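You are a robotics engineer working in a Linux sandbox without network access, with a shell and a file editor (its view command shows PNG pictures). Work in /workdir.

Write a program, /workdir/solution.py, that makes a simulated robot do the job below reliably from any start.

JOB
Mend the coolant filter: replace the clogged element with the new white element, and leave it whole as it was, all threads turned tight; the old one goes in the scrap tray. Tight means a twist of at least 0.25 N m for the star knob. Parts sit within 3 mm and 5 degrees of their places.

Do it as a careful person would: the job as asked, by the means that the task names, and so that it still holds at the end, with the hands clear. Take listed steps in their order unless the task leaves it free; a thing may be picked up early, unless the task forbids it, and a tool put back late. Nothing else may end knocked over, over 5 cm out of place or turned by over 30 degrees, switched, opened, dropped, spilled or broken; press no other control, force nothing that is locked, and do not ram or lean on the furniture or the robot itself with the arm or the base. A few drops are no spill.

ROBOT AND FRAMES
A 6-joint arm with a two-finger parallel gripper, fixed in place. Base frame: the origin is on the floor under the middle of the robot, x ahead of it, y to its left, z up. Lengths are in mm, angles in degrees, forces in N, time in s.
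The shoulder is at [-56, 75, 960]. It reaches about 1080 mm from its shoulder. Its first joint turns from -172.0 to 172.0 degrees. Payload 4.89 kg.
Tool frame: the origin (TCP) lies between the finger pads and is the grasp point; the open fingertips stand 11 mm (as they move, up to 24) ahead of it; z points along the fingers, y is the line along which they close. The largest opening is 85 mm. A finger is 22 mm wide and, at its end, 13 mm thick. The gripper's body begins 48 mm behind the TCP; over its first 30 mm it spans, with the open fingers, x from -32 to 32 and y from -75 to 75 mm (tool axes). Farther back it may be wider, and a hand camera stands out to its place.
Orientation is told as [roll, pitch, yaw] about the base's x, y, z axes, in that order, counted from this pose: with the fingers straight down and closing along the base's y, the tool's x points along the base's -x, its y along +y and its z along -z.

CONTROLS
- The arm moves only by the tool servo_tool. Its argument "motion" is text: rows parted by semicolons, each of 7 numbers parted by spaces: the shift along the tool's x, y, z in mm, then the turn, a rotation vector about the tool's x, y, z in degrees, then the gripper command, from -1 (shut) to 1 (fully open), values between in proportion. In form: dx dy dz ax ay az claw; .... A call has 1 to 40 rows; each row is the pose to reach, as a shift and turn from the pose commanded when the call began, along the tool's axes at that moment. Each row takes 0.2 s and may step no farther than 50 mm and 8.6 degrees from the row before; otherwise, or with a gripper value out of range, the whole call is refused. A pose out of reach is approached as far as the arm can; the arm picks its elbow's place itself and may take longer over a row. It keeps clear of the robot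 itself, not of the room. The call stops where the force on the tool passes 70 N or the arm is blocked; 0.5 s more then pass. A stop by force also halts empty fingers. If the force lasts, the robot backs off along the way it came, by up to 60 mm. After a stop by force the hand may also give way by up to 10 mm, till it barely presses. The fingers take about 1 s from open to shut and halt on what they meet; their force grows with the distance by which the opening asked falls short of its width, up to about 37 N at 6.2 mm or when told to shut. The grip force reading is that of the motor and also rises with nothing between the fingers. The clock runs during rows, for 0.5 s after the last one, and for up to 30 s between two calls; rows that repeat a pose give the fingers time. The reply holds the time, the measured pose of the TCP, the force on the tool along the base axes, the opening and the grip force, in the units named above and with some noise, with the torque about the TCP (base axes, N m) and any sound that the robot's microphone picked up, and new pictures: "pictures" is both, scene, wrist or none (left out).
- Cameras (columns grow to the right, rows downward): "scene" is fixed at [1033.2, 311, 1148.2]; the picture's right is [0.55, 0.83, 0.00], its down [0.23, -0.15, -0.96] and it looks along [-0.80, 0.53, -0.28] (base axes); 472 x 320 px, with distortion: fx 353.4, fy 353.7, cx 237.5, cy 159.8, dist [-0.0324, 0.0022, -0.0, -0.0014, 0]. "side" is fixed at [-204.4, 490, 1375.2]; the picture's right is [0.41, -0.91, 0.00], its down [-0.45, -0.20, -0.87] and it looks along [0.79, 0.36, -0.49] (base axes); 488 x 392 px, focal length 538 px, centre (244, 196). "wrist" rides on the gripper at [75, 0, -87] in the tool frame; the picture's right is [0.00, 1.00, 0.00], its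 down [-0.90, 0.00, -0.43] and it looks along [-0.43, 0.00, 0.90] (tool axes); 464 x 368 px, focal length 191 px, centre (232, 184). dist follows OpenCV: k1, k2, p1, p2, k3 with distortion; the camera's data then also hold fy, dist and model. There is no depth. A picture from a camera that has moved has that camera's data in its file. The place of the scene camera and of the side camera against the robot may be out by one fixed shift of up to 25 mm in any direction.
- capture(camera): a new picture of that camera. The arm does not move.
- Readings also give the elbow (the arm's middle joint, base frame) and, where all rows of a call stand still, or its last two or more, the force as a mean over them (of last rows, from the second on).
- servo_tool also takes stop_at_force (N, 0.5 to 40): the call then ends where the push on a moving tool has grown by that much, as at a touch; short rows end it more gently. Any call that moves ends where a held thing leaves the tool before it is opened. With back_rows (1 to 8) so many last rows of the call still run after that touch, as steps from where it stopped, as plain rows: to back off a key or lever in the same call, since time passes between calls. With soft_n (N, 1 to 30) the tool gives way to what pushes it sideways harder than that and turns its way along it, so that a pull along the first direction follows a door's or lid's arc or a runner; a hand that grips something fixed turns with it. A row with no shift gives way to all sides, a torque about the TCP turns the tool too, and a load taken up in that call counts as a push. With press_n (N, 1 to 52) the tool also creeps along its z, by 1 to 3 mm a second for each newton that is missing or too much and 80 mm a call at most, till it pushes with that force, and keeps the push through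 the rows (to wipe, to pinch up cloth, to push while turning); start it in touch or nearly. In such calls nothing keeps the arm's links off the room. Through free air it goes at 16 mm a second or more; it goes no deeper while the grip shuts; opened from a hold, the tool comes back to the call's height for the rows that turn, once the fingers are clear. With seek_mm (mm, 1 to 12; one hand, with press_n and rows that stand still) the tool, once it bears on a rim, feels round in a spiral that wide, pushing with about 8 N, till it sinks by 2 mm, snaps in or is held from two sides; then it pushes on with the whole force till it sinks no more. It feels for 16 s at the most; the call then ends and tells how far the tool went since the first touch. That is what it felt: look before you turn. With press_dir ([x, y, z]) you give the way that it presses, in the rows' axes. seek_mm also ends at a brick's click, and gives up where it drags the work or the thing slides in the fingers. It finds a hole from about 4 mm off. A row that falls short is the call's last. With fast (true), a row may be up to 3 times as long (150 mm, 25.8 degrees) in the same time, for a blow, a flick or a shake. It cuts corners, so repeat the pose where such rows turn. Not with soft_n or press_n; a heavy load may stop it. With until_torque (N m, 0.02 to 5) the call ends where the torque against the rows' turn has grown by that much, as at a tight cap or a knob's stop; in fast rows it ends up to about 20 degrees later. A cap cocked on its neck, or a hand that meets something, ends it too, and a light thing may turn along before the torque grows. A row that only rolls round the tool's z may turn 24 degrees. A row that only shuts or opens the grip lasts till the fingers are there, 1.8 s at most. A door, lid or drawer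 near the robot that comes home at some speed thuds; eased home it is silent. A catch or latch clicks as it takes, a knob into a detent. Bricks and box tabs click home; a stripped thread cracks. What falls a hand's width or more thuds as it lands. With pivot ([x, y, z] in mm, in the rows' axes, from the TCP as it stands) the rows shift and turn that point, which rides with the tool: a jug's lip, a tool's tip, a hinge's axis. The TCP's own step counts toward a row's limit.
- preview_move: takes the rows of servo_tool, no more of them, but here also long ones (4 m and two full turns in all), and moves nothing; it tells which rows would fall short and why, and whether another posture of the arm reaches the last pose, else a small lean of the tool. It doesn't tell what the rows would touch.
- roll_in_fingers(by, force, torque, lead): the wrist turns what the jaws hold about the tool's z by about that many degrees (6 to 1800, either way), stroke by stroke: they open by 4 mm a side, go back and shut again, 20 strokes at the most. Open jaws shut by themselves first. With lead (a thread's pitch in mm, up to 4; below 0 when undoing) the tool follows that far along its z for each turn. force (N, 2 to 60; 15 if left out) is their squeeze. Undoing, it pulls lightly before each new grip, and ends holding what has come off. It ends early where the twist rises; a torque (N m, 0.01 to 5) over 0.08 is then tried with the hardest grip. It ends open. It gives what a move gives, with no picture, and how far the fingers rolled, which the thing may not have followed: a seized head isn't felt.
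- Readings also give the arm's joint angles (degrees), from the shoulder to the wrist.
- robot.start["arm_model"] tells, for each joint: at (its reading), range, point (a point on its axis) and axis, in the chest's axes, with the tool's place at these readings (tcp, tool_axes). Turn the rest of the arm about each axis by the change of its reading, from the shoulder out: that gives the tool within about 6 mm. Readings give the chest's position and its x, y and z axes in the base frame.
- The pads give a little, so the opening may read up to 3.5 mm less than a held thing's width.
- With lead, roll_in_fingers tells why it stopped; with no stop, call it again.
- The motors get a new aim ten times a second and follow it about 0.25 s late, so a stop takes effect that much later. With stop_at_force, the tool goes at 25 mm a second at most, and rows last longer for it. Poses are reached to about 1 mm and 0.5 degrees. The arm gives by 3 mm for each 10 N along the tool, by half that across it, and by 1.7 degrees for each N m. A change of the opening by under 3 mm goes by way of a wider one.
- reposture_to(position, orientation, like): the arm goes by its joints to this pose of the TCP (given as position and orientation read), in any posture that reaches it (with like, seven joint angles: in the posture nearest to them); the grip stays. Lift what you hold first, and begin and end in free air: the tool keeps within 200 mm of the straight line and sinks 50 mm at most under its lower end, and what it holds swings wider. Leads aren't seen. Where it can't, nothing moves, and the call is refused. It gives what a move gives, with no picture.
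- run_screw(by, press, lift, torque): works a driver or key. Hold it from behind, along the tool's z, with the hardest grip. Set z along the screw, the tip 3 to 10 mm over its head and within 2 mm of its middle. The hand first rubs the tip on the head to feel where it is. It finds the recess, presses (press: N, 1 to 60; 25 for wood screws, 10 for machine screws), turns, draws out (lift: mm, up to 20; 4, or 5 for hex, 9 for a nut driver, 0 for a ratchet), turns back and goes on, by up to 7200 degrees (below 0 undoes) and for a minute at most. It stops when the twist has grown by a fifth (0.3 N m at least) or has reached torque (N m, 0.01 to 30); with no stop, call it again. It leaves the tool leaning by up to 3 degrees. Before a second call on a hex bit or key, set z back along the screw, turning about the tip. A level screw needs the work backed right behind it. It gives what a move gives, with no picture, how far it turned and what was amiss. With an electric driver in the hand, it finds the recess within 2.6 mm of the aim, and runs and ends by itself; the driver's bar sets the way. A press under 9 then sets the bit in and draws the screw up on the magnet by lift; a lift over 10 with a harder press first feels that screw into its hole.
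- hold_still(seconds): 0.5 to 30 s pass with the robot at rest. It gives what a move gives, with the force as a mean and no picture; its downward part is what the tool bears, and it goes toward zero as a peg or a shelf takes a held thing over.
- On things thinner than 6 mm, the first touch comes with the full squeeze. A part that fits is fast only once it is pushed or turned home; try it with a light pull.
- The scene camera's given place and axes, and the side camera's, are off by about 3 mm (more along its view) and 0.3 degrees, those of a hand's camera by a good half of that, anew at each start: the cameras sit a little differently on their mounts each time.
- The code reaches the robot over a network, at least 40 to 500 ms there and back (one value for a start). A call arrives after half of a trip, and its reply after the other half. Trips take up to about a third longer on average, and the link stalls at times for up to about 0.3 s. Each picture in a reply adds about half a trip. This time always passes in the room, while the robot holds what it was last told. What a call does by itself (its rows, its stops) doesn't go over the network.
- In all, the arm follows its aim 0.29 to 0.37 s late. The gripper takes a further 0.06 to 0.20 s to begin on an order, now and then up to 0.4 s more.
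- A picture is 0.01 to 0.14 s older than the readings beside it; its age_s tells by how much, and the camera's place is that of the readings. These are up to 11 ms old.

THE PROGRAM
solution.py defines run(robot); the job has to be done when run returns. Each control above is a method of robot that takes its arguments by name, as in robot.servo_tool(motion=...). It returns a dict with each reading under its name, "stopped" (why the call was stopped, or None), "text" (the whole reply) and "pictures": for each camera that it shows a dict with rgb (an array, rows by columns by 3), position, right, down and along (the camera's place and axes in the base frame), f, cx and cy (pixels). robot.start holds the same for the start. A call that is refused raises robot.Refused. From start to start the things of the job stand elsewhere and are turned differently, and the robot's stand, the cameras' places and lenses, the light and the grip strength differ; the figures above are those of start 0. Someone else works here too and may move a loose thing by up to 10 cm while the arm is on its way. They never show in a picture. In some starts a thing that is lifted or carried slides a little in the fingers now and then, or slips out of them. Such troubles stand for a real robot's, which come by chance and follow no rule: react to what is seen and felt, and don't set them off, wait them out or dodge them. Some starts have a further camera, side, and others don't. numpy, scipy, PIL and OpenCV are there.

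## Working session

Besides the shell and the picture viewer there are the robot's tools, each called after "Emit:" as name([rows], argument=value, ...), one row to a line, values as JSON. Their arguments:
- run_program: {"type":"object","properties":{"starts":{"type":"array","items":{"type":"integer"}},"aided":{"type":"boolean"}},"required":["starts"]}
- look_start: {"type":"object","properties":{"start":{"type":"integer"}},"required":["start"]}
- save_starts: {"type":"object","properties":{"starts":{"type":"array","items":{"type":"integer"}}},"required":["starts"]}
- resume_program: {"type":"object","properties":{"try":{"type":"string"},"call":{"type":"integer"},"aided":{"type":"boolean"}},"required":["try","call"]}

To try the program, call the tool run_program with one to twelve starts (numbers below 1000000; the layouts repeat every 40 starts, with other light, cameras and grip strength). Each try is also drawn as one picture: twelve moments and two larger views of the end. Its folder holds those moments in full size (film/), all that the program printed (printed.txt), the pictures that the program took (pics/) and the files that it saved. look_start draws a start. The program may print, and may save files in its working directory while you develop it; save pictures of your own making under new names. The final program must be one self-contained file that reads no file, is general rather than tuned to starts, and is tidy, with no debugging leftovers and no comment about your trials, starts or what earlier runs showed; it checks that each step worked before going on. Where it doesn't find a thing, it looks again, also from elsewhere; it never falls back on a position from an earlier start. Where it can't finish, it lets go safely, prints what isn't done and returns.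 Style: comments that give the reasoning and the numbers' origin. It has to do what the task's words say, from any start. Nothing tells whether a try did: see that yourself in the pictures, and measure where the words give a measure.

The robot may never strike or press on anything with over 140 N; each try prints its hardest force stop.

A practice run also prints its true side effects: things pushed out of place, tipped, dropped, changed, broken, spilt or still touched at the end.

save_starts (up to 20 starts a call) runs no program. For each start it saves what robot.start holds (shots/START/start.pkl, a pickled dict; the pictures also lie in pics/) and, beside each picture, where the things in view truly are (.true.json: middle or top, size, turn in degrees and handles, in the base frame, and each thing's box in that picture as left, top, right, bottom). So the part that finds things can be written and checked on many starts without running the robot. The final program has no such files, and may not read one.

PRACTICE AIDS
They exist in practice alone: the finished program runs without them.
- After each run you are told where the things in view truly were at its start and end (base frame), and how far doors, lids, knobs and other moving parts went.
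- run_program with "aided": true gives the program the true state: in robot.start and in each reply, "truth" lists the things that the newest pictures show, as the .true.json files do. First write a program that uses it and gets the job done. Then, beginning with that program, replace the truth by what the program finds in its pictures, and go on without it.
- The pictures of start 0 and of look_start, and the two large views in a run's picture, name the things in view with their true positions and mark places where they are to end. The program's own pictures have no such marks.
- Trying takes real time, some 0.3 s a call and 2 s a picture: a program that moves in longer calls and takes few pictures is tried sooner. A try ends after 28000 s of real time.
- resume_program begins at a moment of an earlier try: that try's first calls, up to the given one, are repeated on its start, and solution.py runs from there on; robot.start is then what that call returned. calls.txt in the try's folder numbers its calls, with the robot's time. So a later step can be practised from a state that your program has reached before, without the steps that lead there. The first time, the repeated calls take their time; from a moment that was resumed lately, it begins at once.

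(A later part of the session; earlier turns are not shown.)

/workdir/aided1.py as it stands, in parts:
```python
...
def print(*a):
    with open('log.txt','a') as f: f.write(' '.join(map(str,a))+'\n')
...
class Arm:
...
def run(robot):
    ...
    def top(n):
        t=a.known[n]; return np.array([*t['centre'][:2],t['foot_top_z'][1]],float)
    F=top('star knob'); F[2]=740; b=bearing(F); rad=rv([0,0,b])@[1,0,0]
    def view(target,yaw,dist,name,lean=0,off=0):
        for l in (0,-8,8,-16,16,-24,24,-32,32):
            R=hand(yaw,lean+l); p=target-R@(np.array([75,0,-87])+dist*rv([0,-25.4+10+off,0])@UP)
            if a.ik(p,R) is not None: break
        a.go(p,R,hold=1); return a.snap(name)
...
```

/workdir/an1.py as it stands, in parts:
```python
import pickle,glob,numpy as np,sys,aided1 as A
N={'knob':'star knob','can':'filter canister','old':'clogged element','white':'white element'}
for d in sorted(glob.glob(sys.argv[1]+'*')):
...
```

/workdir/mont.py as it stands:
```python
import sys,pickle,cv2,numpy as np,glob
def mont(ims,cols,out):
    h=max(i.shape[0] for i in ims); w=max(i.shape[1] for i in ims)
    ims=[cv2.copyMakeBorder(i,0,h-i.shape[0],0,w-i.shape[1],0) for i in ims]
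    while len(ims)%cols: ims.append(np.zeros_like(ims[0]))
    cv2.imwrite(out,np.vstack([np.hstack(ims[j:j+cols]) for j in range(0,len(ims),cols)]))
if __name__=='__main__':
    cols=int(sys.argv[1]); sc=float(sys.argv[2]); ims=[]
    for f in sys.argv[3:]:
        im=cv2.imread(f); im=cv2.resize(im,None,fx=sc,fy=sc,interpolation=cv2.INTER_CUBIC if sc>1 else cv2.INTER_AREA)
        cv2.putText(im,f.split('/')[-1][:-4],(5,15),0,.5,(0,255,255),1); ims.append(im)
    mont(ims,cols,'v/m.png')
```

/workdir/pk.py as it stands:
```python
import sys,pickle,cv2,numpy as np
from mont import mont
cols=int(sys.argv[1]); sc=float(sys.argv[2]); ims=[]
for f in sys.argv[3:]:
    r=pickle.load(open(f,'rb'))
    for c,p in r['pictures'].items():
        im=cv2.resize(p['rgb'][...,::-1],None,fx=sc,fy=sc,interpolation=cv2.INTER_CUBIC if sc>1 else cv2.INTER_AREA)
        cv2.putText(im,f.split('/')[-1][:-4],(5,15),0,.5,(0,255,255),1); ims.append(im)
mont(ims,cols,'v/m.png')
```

View /workdir/v/m1.png

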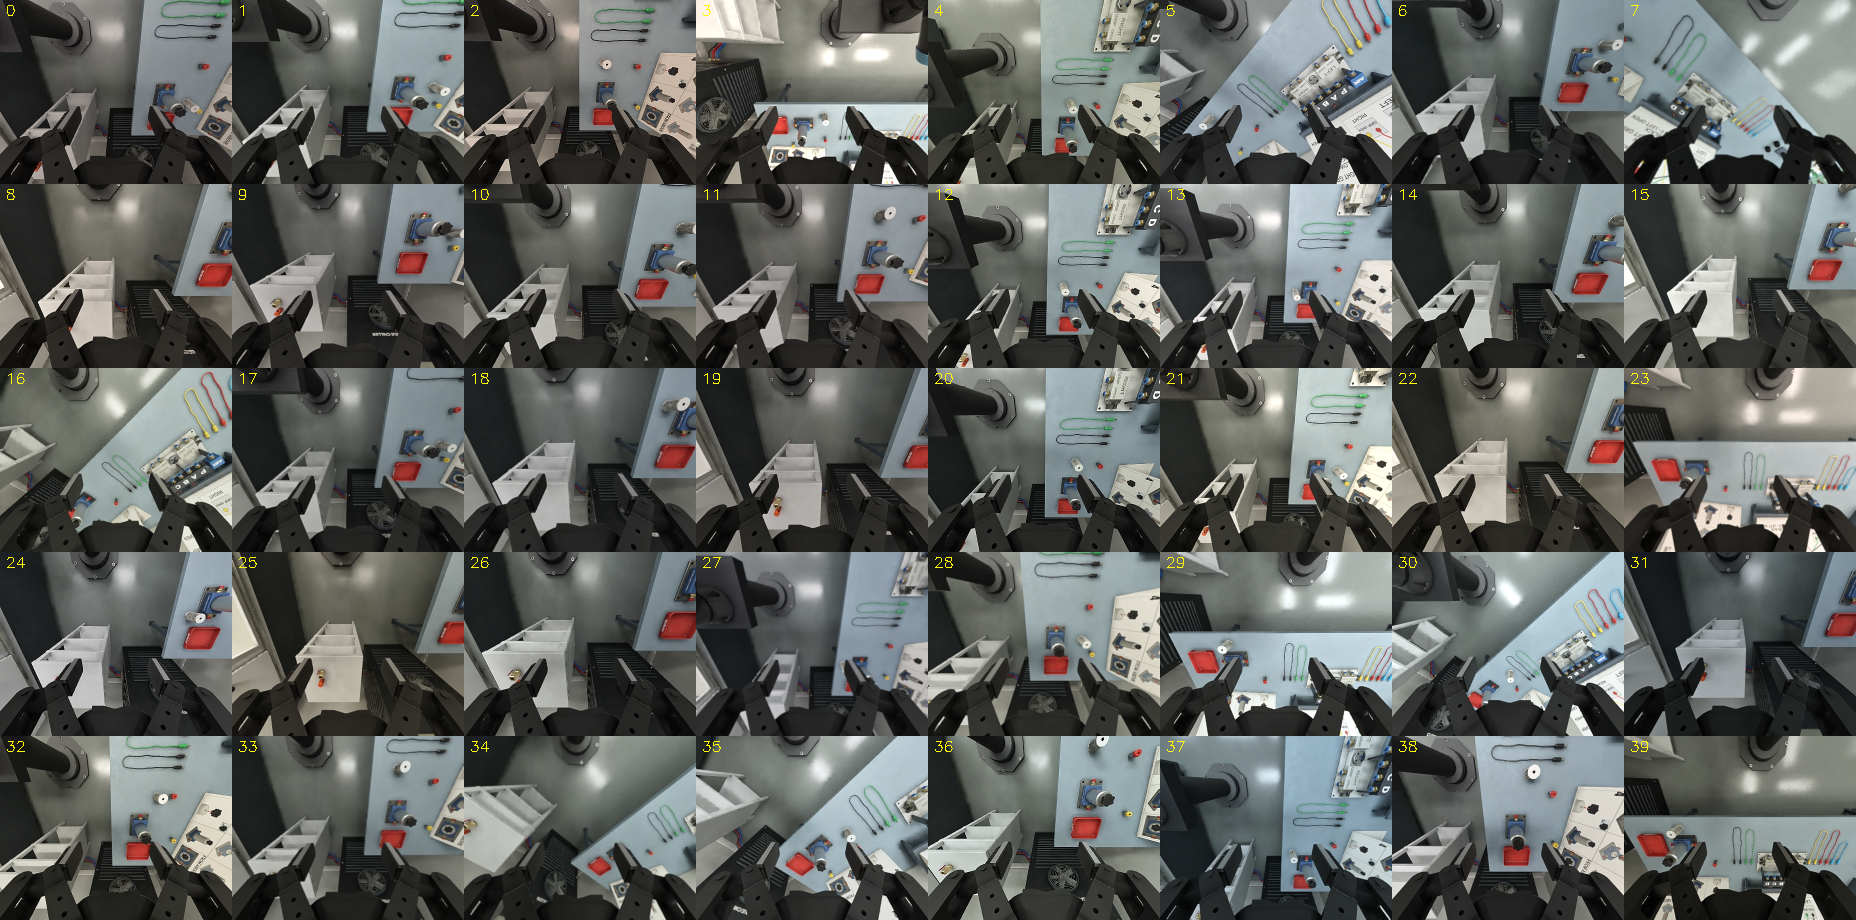

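View /workdir/v/m2.png

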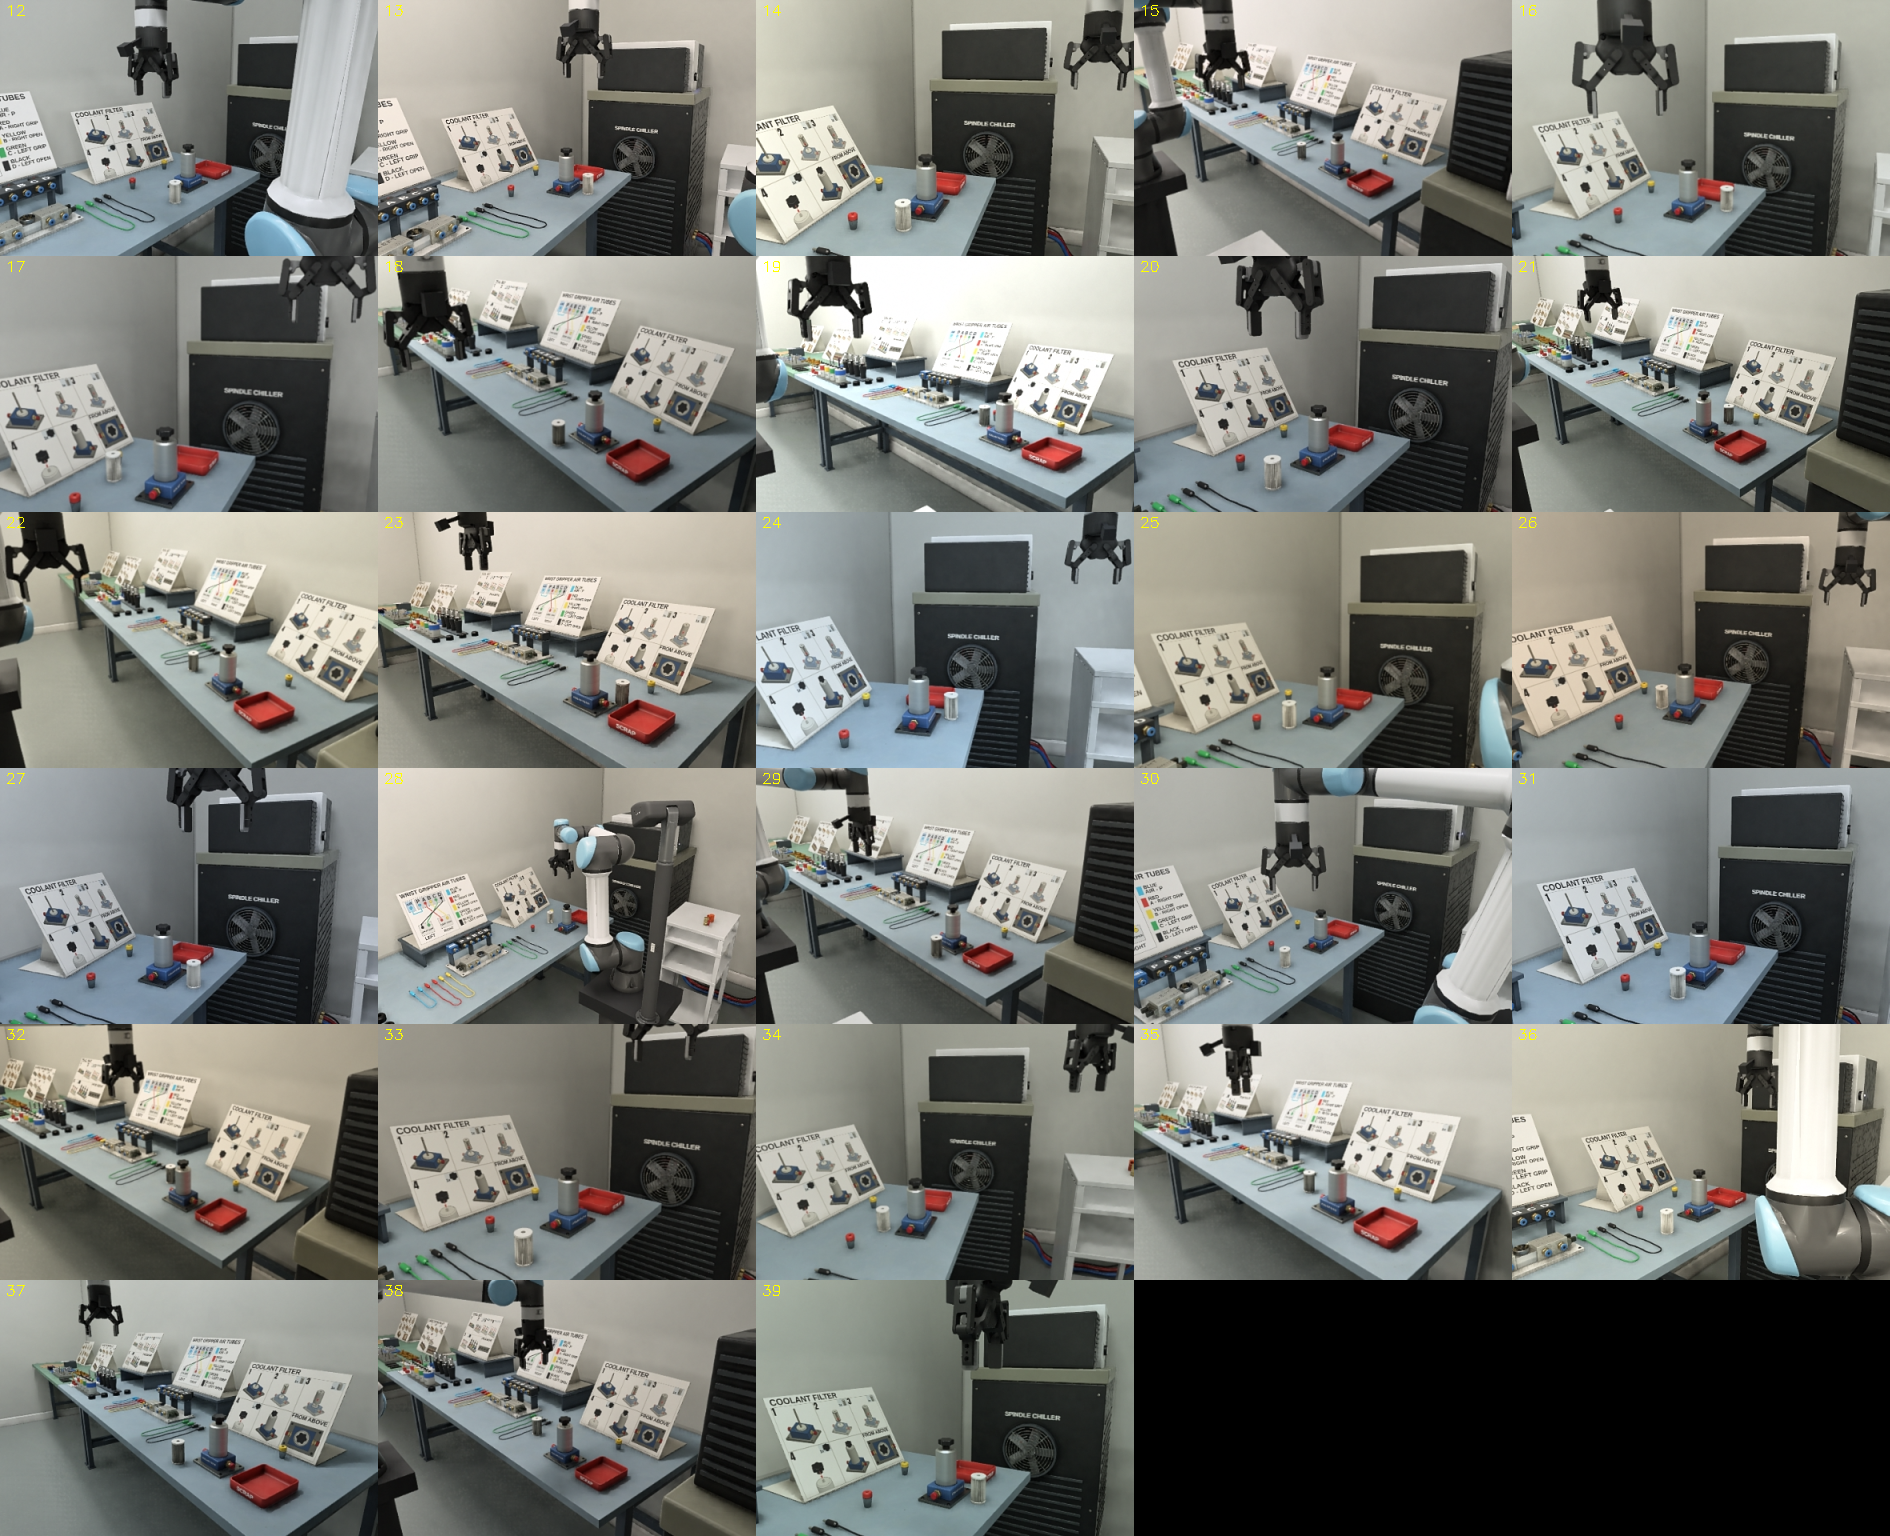

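```bash
cd /workdir; d=runs/012_start3; python pk.py 4 1 $d/0[1569]_*.pkl $d/08_* $d/1[0-7]_* $d/19_* $d/2[0-6]_*; cp v/m.png v/m1.png; ls $d
```

```text
00_over.pkl
01_cal.pkl
02_cal.pkl
03_cal.pkl
04_cal.pkl
05_knobpre.pkl
06_knobheld.pkl
07_knoblow.pkl
08_knobleft.pkl
09_canpre.pkl
10_canseat.pkl
11_canheld.pkl
12_canlow.pkl
13_canleft.pkl
14_oldpre.pkl
15_oldheld.pkl
16_oldlow.pkl
17_oldleft.pkl
18_over2.pkl
19_whitefar.pkl
20_whitepre.pkl
21_whitefar.pkl
22_whitepre.pkl
23_whitegrip.pkl
24_whiteup.pkl
25_whiteabove.pkl
26_whitein.pkl
27_whiteon.pkl
28_canfar.pkl
29_canpre.pkl
30_cangrip.pkl
31_canup.pkl
32_canabove.pkl
33_canin.pkl
34_canon.pkl
35_knobfar.pkl
36_knobpre.pkl
37_knobgrip.pkl
38_knobabove.pkl
39_knobin.pkl
40_snug.pkl
41_end.pkl
calls.txt
film
film.png
log.txt
pics
printed.txt
solution.py
start.pkl
```

View /workdir/v/m1.png

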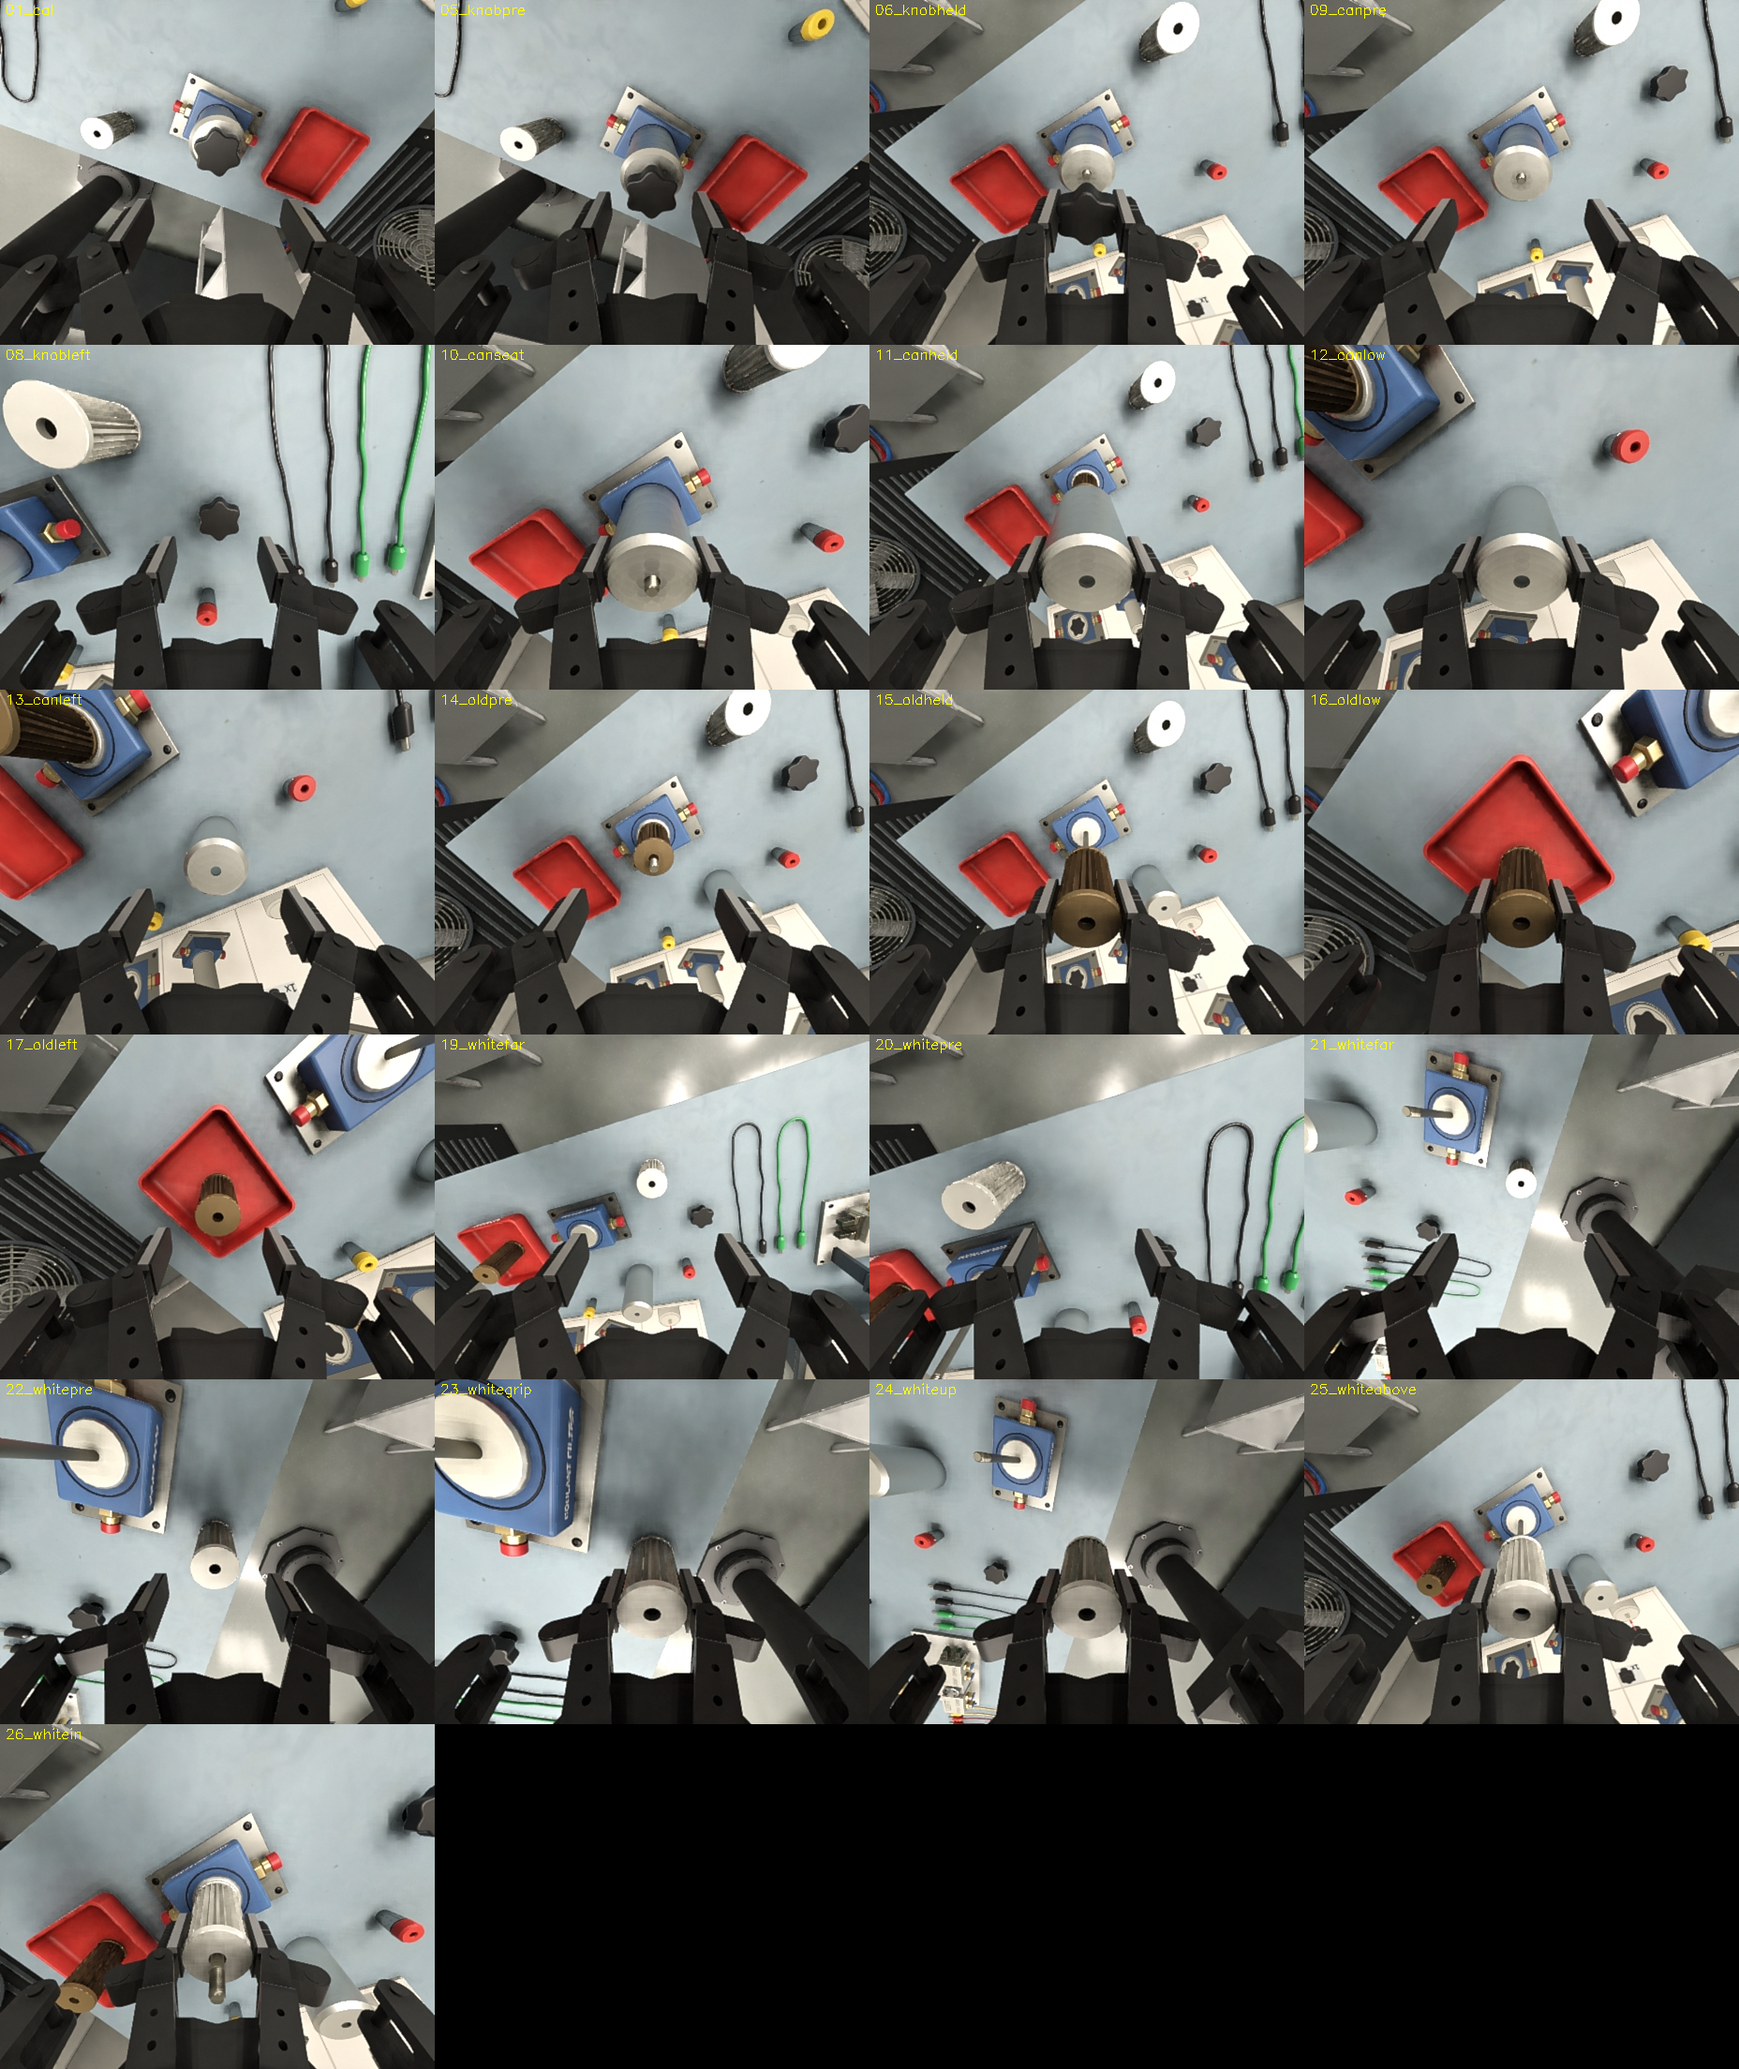

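```bash
cd /workdir; cat > ds.py <<'E'
import pickle,glob,numpy as np,cv2
from mont import mont
def load(pat):
    out=[]
    for f in sorted(glob.glob(pat)):
        r=pickle.load(open(f,'rb')); r['file']=f; r['T']={t['name']:t for t in r.get('truth',[])}; out.append(r)
    return out
def proj(p,X):
    d=(X-p['position'])@np.array([p['right'],p['down'],p['along']]).T
    return d[...,:2]/d[...,2:]*p['f']+[p['cx'],p['cy']]
def rect(p,c,half,res):
    g=np.arange(-half,half,res); X=np.stack(np.broadcast_arrays(c[0]+g[None],c[1]-g[:,None],c[2]),-1)
    uv=proj(p,X).astype(np.float32)-.5
    return cv2.remap(p['rgb'][...,::-1],uv[...,0],uv[...,1],cv2.INTER_CUBIC)
E
python - <<'E'
from ds import *
ims=[]
for tag,n in (('0[1-4]_cal','star knob'),('*knobpre','star knob'),('*knobleft','star knob'),('*knobheld','star knob'),('*can[ph][re][el]*','filter canister'),('*white[pu][rp]*','white element')):
    for r in load(f'runs/012_start3/{tag}.pkl')+load(f'runs/012_start24/{tag}.pkl')[:1]:
        t=r['T'][n]; c=[*t['centre'][:2],t['foot_top_z'][1]]
        im=rect(r['pictures']['wrist'],c,40,.25); 
        im=(255*(im/255)**(.6 if n=='star knob' else 1)).astype(np.uint8)
        for rr in ((21,) if n=='star knob' else (28,5) if 'can' in n else (20,5)):
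            for a in range(0,360,15): cv2.circle(im,(int(160+4*rr*np.cos(np.radians(a))),int(160+4*rr*np.sin(np.radians(a)))),1,(0,0,255),-1)
        cv2.putText(im,r['file'][14:-4],(5,15),0,.5,(0,255,255),1); ims.append(im)
mont(ims[:24],6,'v/m.png')
E
```

```text
(no output)
```

View /workdir/v/m.png

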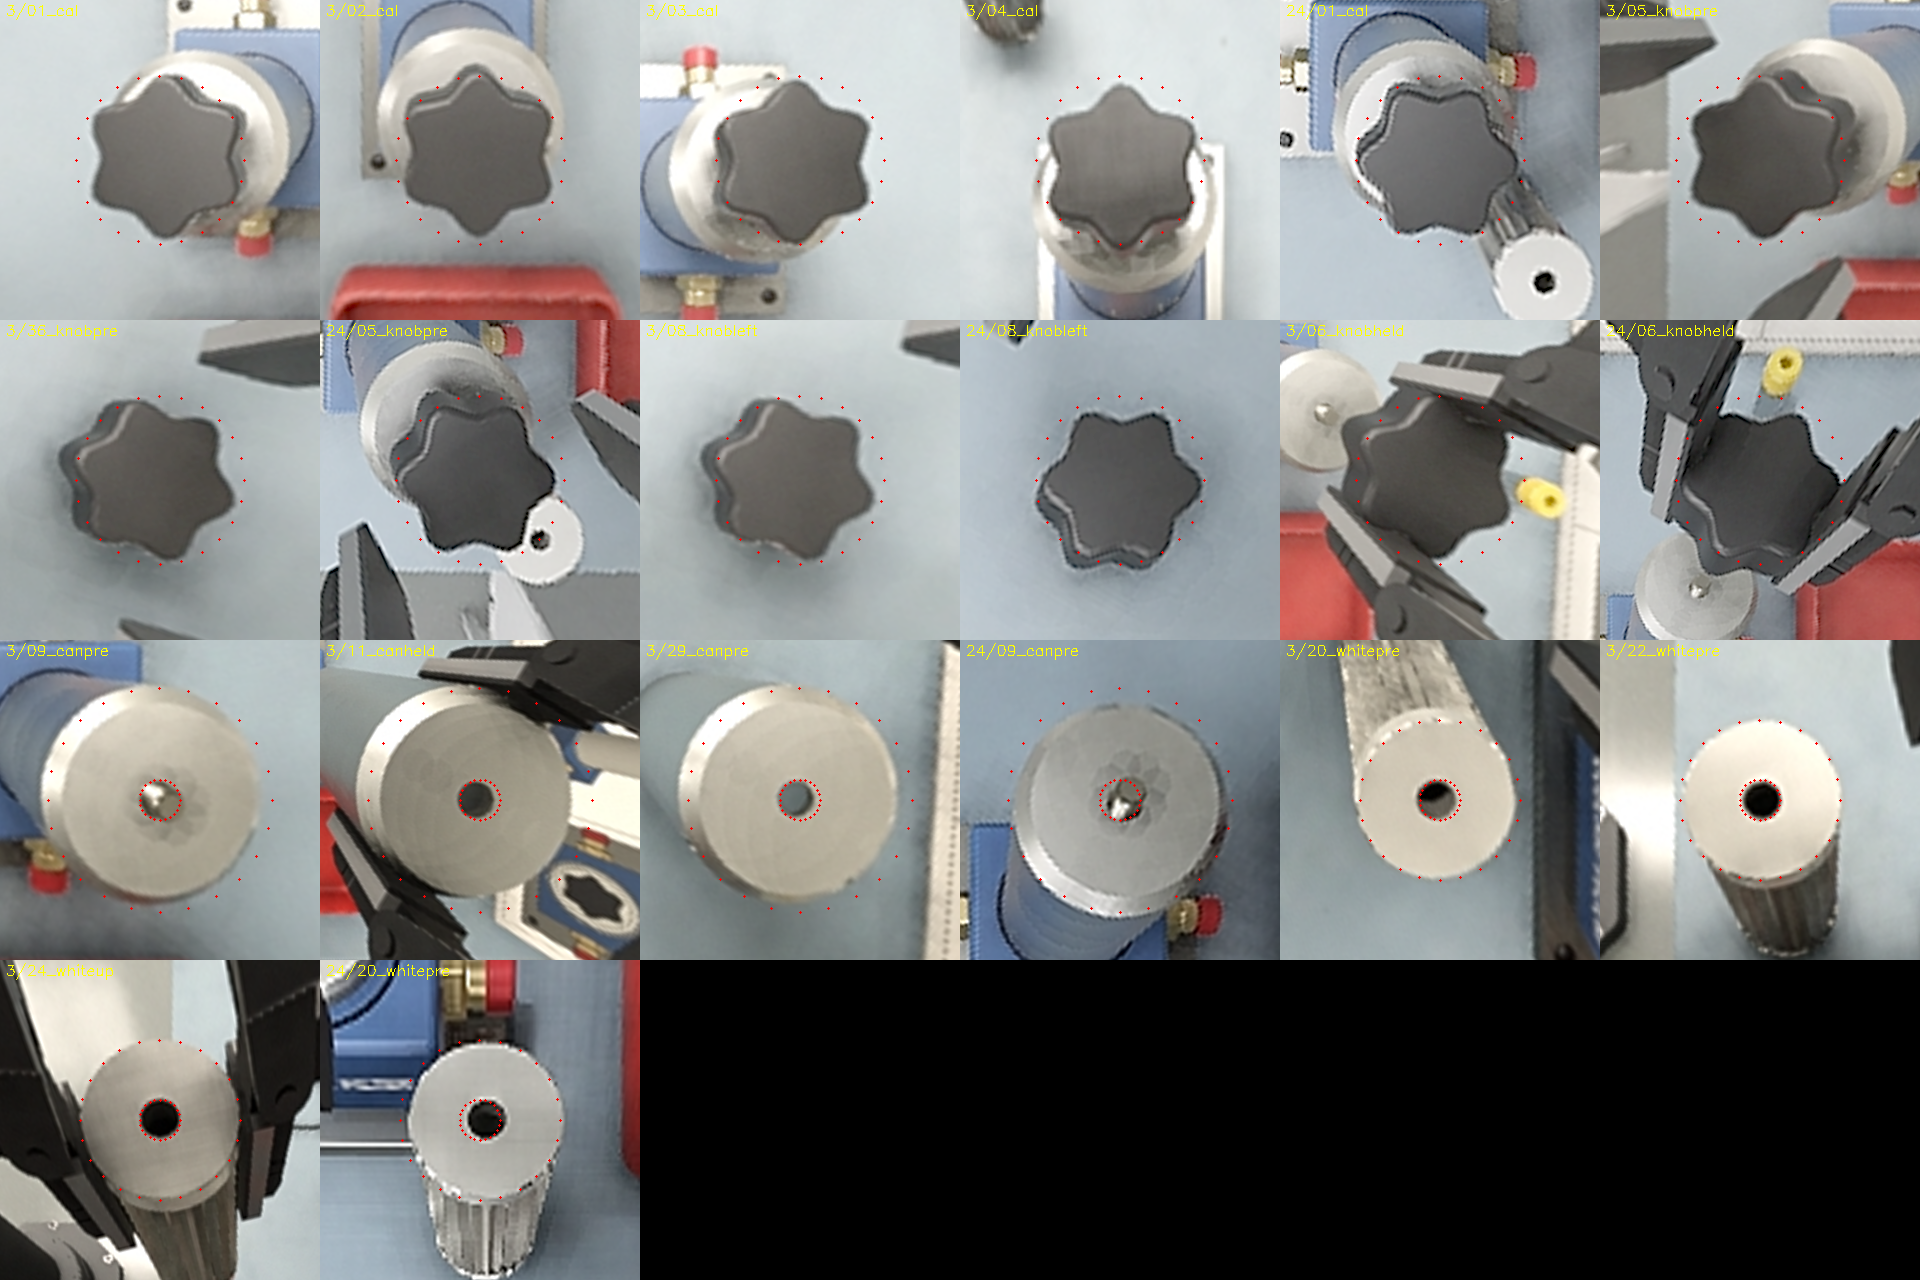

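```bash
cd /workdir; cat > vis.py <<'E'
import cv2
import numpy as np
from scipy.optimize import minimize
from scipy.spatial.transform import Rotation

UP = np.array([0., 0., 1.])
def turn(vector):
    return Rotation.from_rotvec(np.asarray(vector, float), degrees=True).as_matrix()
def axes_of(o):
    return Rotation.from_euler('xyz', o, degrees=True).as_matrix() @ np.diag([-1., 1., -1.])
def unit(v):
    return v / (np.linalg.norm(v, axis=-1, keepdims=True) + 1e-9)

class View:
    def __init__(self, picture, tcp=None, tool=None, opening=85, mount=np.zeros(3)):
        self.picture = picture
        self.rgb = np.float32(picture['rgb'])
        self.axes = np.array([picture[k] for k in ('right', 'down', 'along')], float)
        self.eye = np.array(picture['position'], float)
        self.focal = np.array([picture['f'], picture.get('fy', picture['f'])])
        self.middle = np.array([picture['cx'], picture['cy']]) - .5
        self.dist = picture.get('dist')
        self.tcp, self.tool = tcp, tool
        self.clear = np.ones(self.rgb.shape[:2], np.float32)
        if tool is not None:
            rows, cols = np.indices(self.clear.shape)
            rays = self.ray(np.dstack([cols, rows])) @ tool
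            eye = (self.eye - tcp) @ tool
            for x in (13, 0, -13):
                hit = eye + rays * ((x - eye[0]) / np.minimum(rays[..., :1], -1e-6))
                y, z = abs(hit[..., 1]), hit[..., 2]
                self.clear[(z < 26) & (y > opening / 2 - 2) & (y < opening / 2 + 20 + (26 - z)) | (z < -40)] = 0
            self.eye = self.eye + tool @ mount
        self.edges = [self.tensor(s) for s in (.7, 1.5)]

    def tensor(self, blur):
        soft = cv2.GaussianBlur(self.rgb, (0, 0), blur)
        gx, gy = (cv2.Scharr(soft, -1, *d) * (blur / 32) for d in ((1, 0), (0, 1)))
        return np.dstack([(gx * gx).mean(2), (2 * gx * gy).mean(2), (gy * gy).mean(2), self.clear])

    def ray(self, pixels):
        flat = (pixels - self.middle) / self.focal
        return unit(np.concatenate([flat, np.ones_like(flat[..., :1])], -1) @ self.axes)

    def project(self, points):
        local = (points - self.eye) @ self.axes.T
        flat = local[..., :2] / np.maximum(local[..., 2:], 1)
        return flat * self.focal + self.middle

    def sample(self, layer, pixels):
        pixels = np.float32(pixels)
        grid = pixels.reshape(-1, pixels.shape[-2], 2)
        out = cv2.remap(layer, grid, None, cv2.INTER_LINEAR)
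        return out.reshape(pixels.shape[:-1] + layer.shape[2:])

class Shape:
    def __init__(self, profile, holes=(), lobes=0., count=36):
        self.profile = profile = np.array(profile, float)
        self.radius, self.height, self.lobes = profile[:, 0].max(), -profile[:, 1].min(), lobes
        faces = [(0, 1)] + [(-dz, dr) for dr, dz in np.diff(profile, axis=0)] + [(0, -1)]
        rings = [(r, z, faces[i], faces[i + 1], count) for i, (r, z) in enumerate(profile)]
        rings += [(r, z, (0, 1 if z == 0 else -1), (0, 1 if z == 0 else -1), count // 3) for r, z in holes]
        rows = []
        for r, z, above, below, n in rings:
            a = np.arange(n) * 2 * np.pi / n
            out, along = np.c_[np.cos(a), np.sin(a), 0 * a], np.c_[-np.sin(a), np.cos(a), 0 * a]
            radius = (r + lobes * np.cos(6 * a))[:, None]
            tangent = unit(along * radius - out * 6 * lobes * np.sin(6 * a)[:, None])
            normal = np.cross(tangent, UP)
            rows.append([out * radius + z * UP, tangent] + [normal * f[0] + UP * f[1] for f in (above, below)])
        self.points, self.tangents, self.above, self.below = np.concatenate(rows, axis=1)

    def outline(self, eye):
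        sight = eye[:, None] - self.points
        above, below = ((sight * face).sum(-1) > 0 for face in (self.above, self.below))
        points, tangents = (np.broadcast_to(a, sight.shape) for a in (self.points, self.tangents))
        if self.lobes:
            return points, tangents, above ^ below
        away = np.hypot(eye[:, 0], eye[:, 1])[:, None]
        graze = np.arccos(self.radius / np.maximum(away, self.radius))
        a = np.arctan2(eye[:, 1:2], eye[:, :1]) + graze * np.repeat([-1, 1], 6)
        z = -self.height * np.tile(np.linspace(.25, .95, 6), 2) + 0 * a
        sides = np.dstack([self.radius * np.cos(a), self.radius * np.sin(a), z])
        return (np.hstack([points, sides]), np.hstack([tangents, 0 * sides + UP]),
                np.hstack([above | below, (graze > .6) & (z < 0)]))

def match(view, shape, tops, frames, level=0, detail=False):
    frames = np.broadcast_to(frames, (len(tops), 3, 3))
    points, tangents, shown = shape.outline(np.einsum('hi,hij->hj', view.eye - tops, frames))
    back = frames.transpose(0, 2, 1)
    points = tops[:, None] + points @ back
    pixels = view.project(points)
    tx, ty = np.moveaxis(unit(view.project(points + tangents @ back) - pixels), -1, 0)
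    xx, xy, yy, clear = np.moveaxis(view.sample(view.edges[level], pixels), -1, 0)
    along = xx * tx * tx + xy * tx * ty + yy * ty * ty
    across, along = np.sqrt(abs(xx + yy - along)), np.sqrt(abs(along))
    fit = (across - along) / (across + along + 6)
    weight = shown * clear
    if detail: return pixels, fit, weight
    return (fit * weight).sum(1) / np.maximum(weight.sum(1), .6 * shown.sum(1) + 1e-6)

def climb(score, start, steps):
    start, steps = np.array(start, float), np.array(steps, float)
    simplex = start + np.vstack([0 * steps, np.diag(steps)])
    best = minimize(lambda x: -score(x), start, method='Nelder-Mead',
                    options=dict(initial_simplex=simplex, xatol=.03, fatol=1e-4))
    return best.x, -best.fun
E
cat >> ds.py <<'E'
def mkview(r,V,mount=np.zeros(3)):
    s=r['state']; return V.View(r['pictures']['wrist'],np.array(s['position']),V.axes_of(s['orientation']),s['grip_width'],mount)
def ttop(r,n):
    t=r['T'][n]; return np.array([*t['centre'][:2],t['centre'][2]+t['size'][2]/2])
E
python - <<'E'
from ds import *
import vis as V
ims=[]
for r in load('runs/012_start3/0[0568]*.pkl')+load('runs/012_start3/1[15]*.pkl')+load('runs/012_start0/2[02]*.pkl'):
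    v=mkview(r,V); im=v.rgb[...,::-1].copy(); im[...,2]+=80*(1-v.clear); ims.append(im.clip(0,255).astype(np.uint8))
mont(ims,4,'v/m.png')
# knob dims
for st in (3,24,13):
  for r in load(f'runs/012_start{st}/0[158]*.pkl')+load(f'runs/012_start{st}/3*knobpre.pkl'):
    v=mkview(r,V); T=ttop(r,'star knob'); y=r['T']['star knob']['yaw']
    def sc(x,l): return V.match(v,V.Shape([(x[3],-x[5]),(x[3],-x[6])],lobes=x[4],count=72),np.array([T+[x[0],x[1],0]]),V.turn([0,0,y+x[2]]),l)[0]
    x,s=V.climb(lambda x:sc(x,1),[0,0,0,18.5,2.2,1,11],[1,1,2,.5,.5,.5,2]); x,s=V.climb(lambda x:sc(x,0),x,[.5,.5,1,.3,.3,.5,1])
    print(r['file'],x.round(2),round(s,2))
E
```

```text
runs/012_start3/01_cal.pkl [ 0.72  0.39 -0.93 18.59  1.93  1.82  9.25] 0.63
runs/012_start3/05_knobpre.pkl [ 0.47  0.45 -0.17 18.84  1.81  1.31 11.76] 0.57
runs/012_start3/08_knobleft.pkl [-0.71  0.05 -0.39 18.56  1.88  1.46 13.39] 0.6
runs/012_start3/36_knobpre.pkl [-0.6  -0.13 -0.38 18.74  1.82  1.63 12.53] 0.6
runs/012_start24/01_cal.pkl [-0.39 -1.46 -1.32 18.14  2.01  1.98  9.34] 0.52
runs/012_start24/05_knobpre.pkl [-0.65 -0.49 -0.09 18.36  1.65  1.88 11.63] 0.58
runs/012_start24/08_knobleft.pkl [ 0.71 -0.49 -0.92 18.59  1.78  1.89 12.12] 0.64
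runs/012_start24/34_knobpre.pkl [ 0.7  -0.43 -0.36 18.56  1.7   1.9  12.43] 0.64
runs/012_start13/01_cal.pkl [-0.02 -0.33 -0.21 18.39  2.03  2.18 10.9 ] 0.52
runs/012_start13/05_knobpre.pkl [ 0.29  0.2  -0.73 18.48  1.5   1.5  11.97] 0.54
runs/012_start13/08_knobleft.pkl [ 0.49 -0.37  0.63 18.55  1.91  1.67 11.9 ] 0.63
runs/012_start13/34_knobpre.pkl [ 0.08 -0.19  0.98 18.6   1.67  1.54 11.75] 0.64
```

View /workdir/v/m.png

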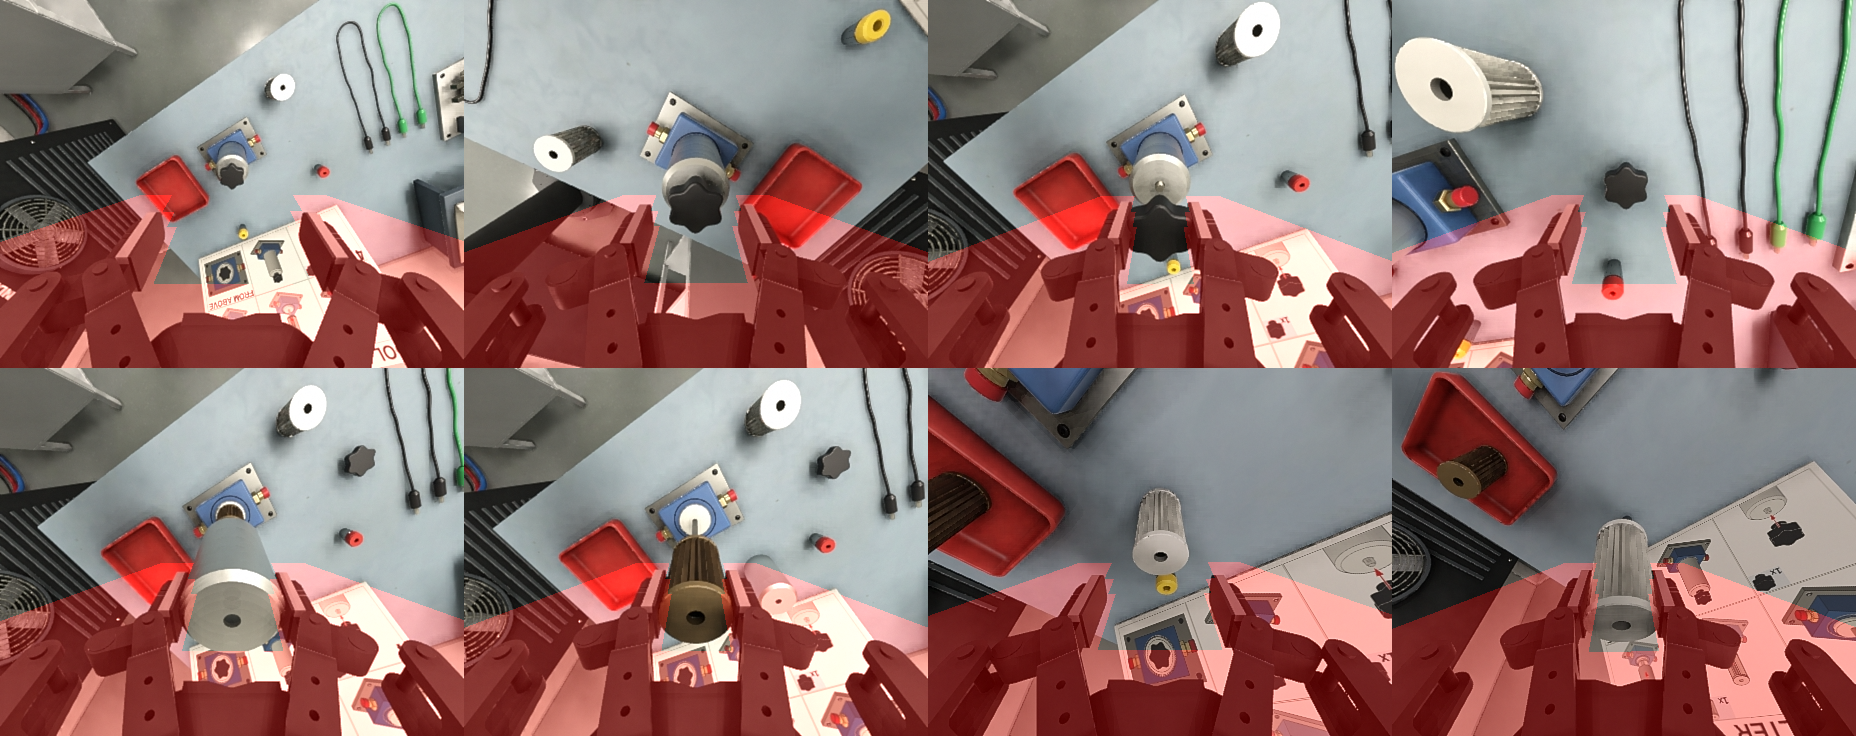

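```bash
cd /workdir; sed -i 's/| (z < -40)\] = 0/| (z < -48)] = 0/' vis.py; python - <<'E'
from ds import *
import vis as V
X=[]
for st in (3,24,13,0,16,26,38):
  for r in load(f'runs/012_start{st}/1*canleft.pkl')+load(f'runs/012_start{st}/2*canpre.pkl')[-1:]+load(f'runs/012_start{st}/*canup.pkl'):
    v=mkview(r,V); T=ttop(r,'filter canister')
    def sc(x,l): return V.match(v,V.Shape([(x[2],0),(x[3],-x[4]),(x[3],-x[5])],holes=[(x[6],0)],count=72),np.array([T+[x[0],x[1],0]]),np.eye(3),l)[0]
    x,s=V.climb(lambda x:sc(x,1),[0,0,24.5,28,5,94,4.7],[1,1,.5,.5,.5,2,.3]); x,s=V.climb(lambda x:sc(x,0),x,[.5,.5,.3,.3,.3,1,.3])
    X.append(x); print(r['file'][14:],x.round(2),round(s,2))
print(np.median(X,0)); X=[]
for st in (3,24,13,0,16,26,38):
  for r in load(f'runs/012_start{st}/2*whitepre.pkl')[-1:]+load(f'runs/012_start{st}/*whiteup.pkl'):
    v=mkview(r,V); T=ttop(r,'white element')
    def sc(x,l): return V.match(v,V.Shape([(x[2],0),(x[2],-x[3]),(x[4],-x[5])],holes=[(x[6],0)],count=72),np.array([T+[x[0],x[1],0]]),np.eye(3),l)[0]
    x,s=V.climb(lambda x:sc(x,1),[0,0,20,4,20,72,4.7],[1,1,.5,.5,.5,2,.3]); x,s=V.climb(lambda x:sc(x,0),x,[.5,.5,.3,.3,.3,1,.3])
    X.append(x); print(r['file'][14:],x.round(2),round(s,2))
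print(np.median(X,0))
E
```

```text
3/13_canleft.pkl [-0.42 -0.17 24.38 28.67  6.3  97.15  4.48] 0.45
3/29_canpre.pkl [-0.66  0.19 24.41 28.45  5.45 97.11  4.47] 0.46
3/31_canup.pkl [-0.33 -0.14 24.07 27.88  5.22 96.93  4.45] 0.63
24/13_canleft.pkl [ 1.25 -0.34 23.51 27.62  5.61 95.84  4.56] 0.46
24/27_canpre.pkl [ 1.14 -0.81 23.39 27.04  6.28 96.46  4.61] 0.47
24/29_canup.pkl [ 1.27 -0.91 23.15 26.67  5.69 94.44  4.39] 0.58
13/13_canleft.pkl [-0.3  -0.25 23.59 27.81  5.72 97.52  4.58] 0.48
13/27_canpre.pkl [-0.18 -0.23 23.64 27.34  7.26 99.92  4.68] 0.49
13/29_canup.pkl [-0.52 -1.2  23.48 27.53  4.53 93.39  4.32] 0.57
0/13_canleft.pkl [ 1.04 -0.93 23.9  27.63  6.07 96.81  4.63] 0.44
0/29_canpre.pkl [ 1.36  0.7  23.87 27.84  4.77 95.26  4.64] 0.46
0/31_canup.pkl [ 0.9   1.72 24.31 27.87  5.05 95.76  4.41] 0.52
16/13_canleft.pkl [-0.85 -0.37 23.49 27.08  7.03 96.8   4.38] 0.43
16/27_canpre.pkl [-1.11 -0.18 23.43 26.61  8.52 97.44  4.46] 0.43
16/29_canup.pkl [-2.09 -0.75 23.1  26.72  5.35 91.35  4.15] 0.56
26/13_canleft.pkl [-0.31  0.86 23.73 27.95  5.58 96.14  4.61] 0.44
26/27_canpre.pkl [-4.000e-02  7.300e-01  2.378e+01  2.794e+01  5.050e+00  9.518e+01
  4.690e+00] 0.45
26/29_canup.pkl [-0.24  0.5  23.49 27.33  5.22 93.91  4.43] 0.58
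38/13_canleft.pkl [-0.76  1.92 23.52 27.35  6.12 93.72  4.6 ] 0.44
38/27_canpre.pkl [-0.85  1.74 23.66 26.96  7.61 95.4   4.32] 0.42
38/29_canup.pkl [-1.76 -0.3  23.07 26.61  5.5  91.49  4.36] 0.56
[-0.30663449 -0.18233097 23.5915495  27.53134647  5.61006142 95.83945641
  4.46976243]
3/22_whitepre.pkl [ 0.44  0.17 19.55 -0.49 19.4  93.67  4.53] 0.51
3/24_whiteup.pkl [-4.000e-02  4.000e-01  1.966e+01  5.350e+00  1.961e+01  7.129e+01
  4.670e+00] 0.63
24/20_whitepre.pkl [ 1.34  0.12 19.07  3.5  19.63 72.39  4.95] 0.47
24/22_whiteup.pkl [ 1.58  0.18 18.83  4.88 19.85 67.65  4.84] 0.49
13/20_whitepre.pkl [ 0.11 -0.92 19.84  2.48 19.57 73.14  4.93] 0.57
13/22_whiteup.pkl [ 0.55 -0.56 18.97  5.32 19.93 71.38  4.77] 0.5
0/20_whitepre.pkl [ 0.76 -1.62 20.1   3.03 20.12 68.78  4.98] 0.47
0/22_whiteup.pkl [ 0.13 -2.17 18.89  5.21 20.12 70.41  4.92] 0.52
16/20_whitepre.pkl [-1.38 -0.55 19.5   4.35 19.08 77.06  4.96] 0.39
16/22_whiteup.pkl [-1.21 -2.22 18.58  5.93 18.74 65.08  4.7 ] 0.47
26/20_whitepre.pkl [-0.54  0.45 20.01  2.4  19.9  70.46  5.04] 0.54
26/22_whiteup.pkl [-5.000e-02  9.000e-01  1.938e+01  5.030e+00  1.979e+01  7.123e+01
  4.940e+00] 0.53
38/20_whitepre.pkl [-1.33  0.65 19.88  1.77 19.65 69.1   4.41] 0.52
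38/22_whiteup.pkl [-1.66  1.09 18.66  5.75 19.78 69.6   4.73] 0.49
[3.56210402e-02 1.47555932e-01 1.94376501e+01 4.61615583e+00
 1.97152282e+01 7.08460777e+01 4.88233636e+00]
```

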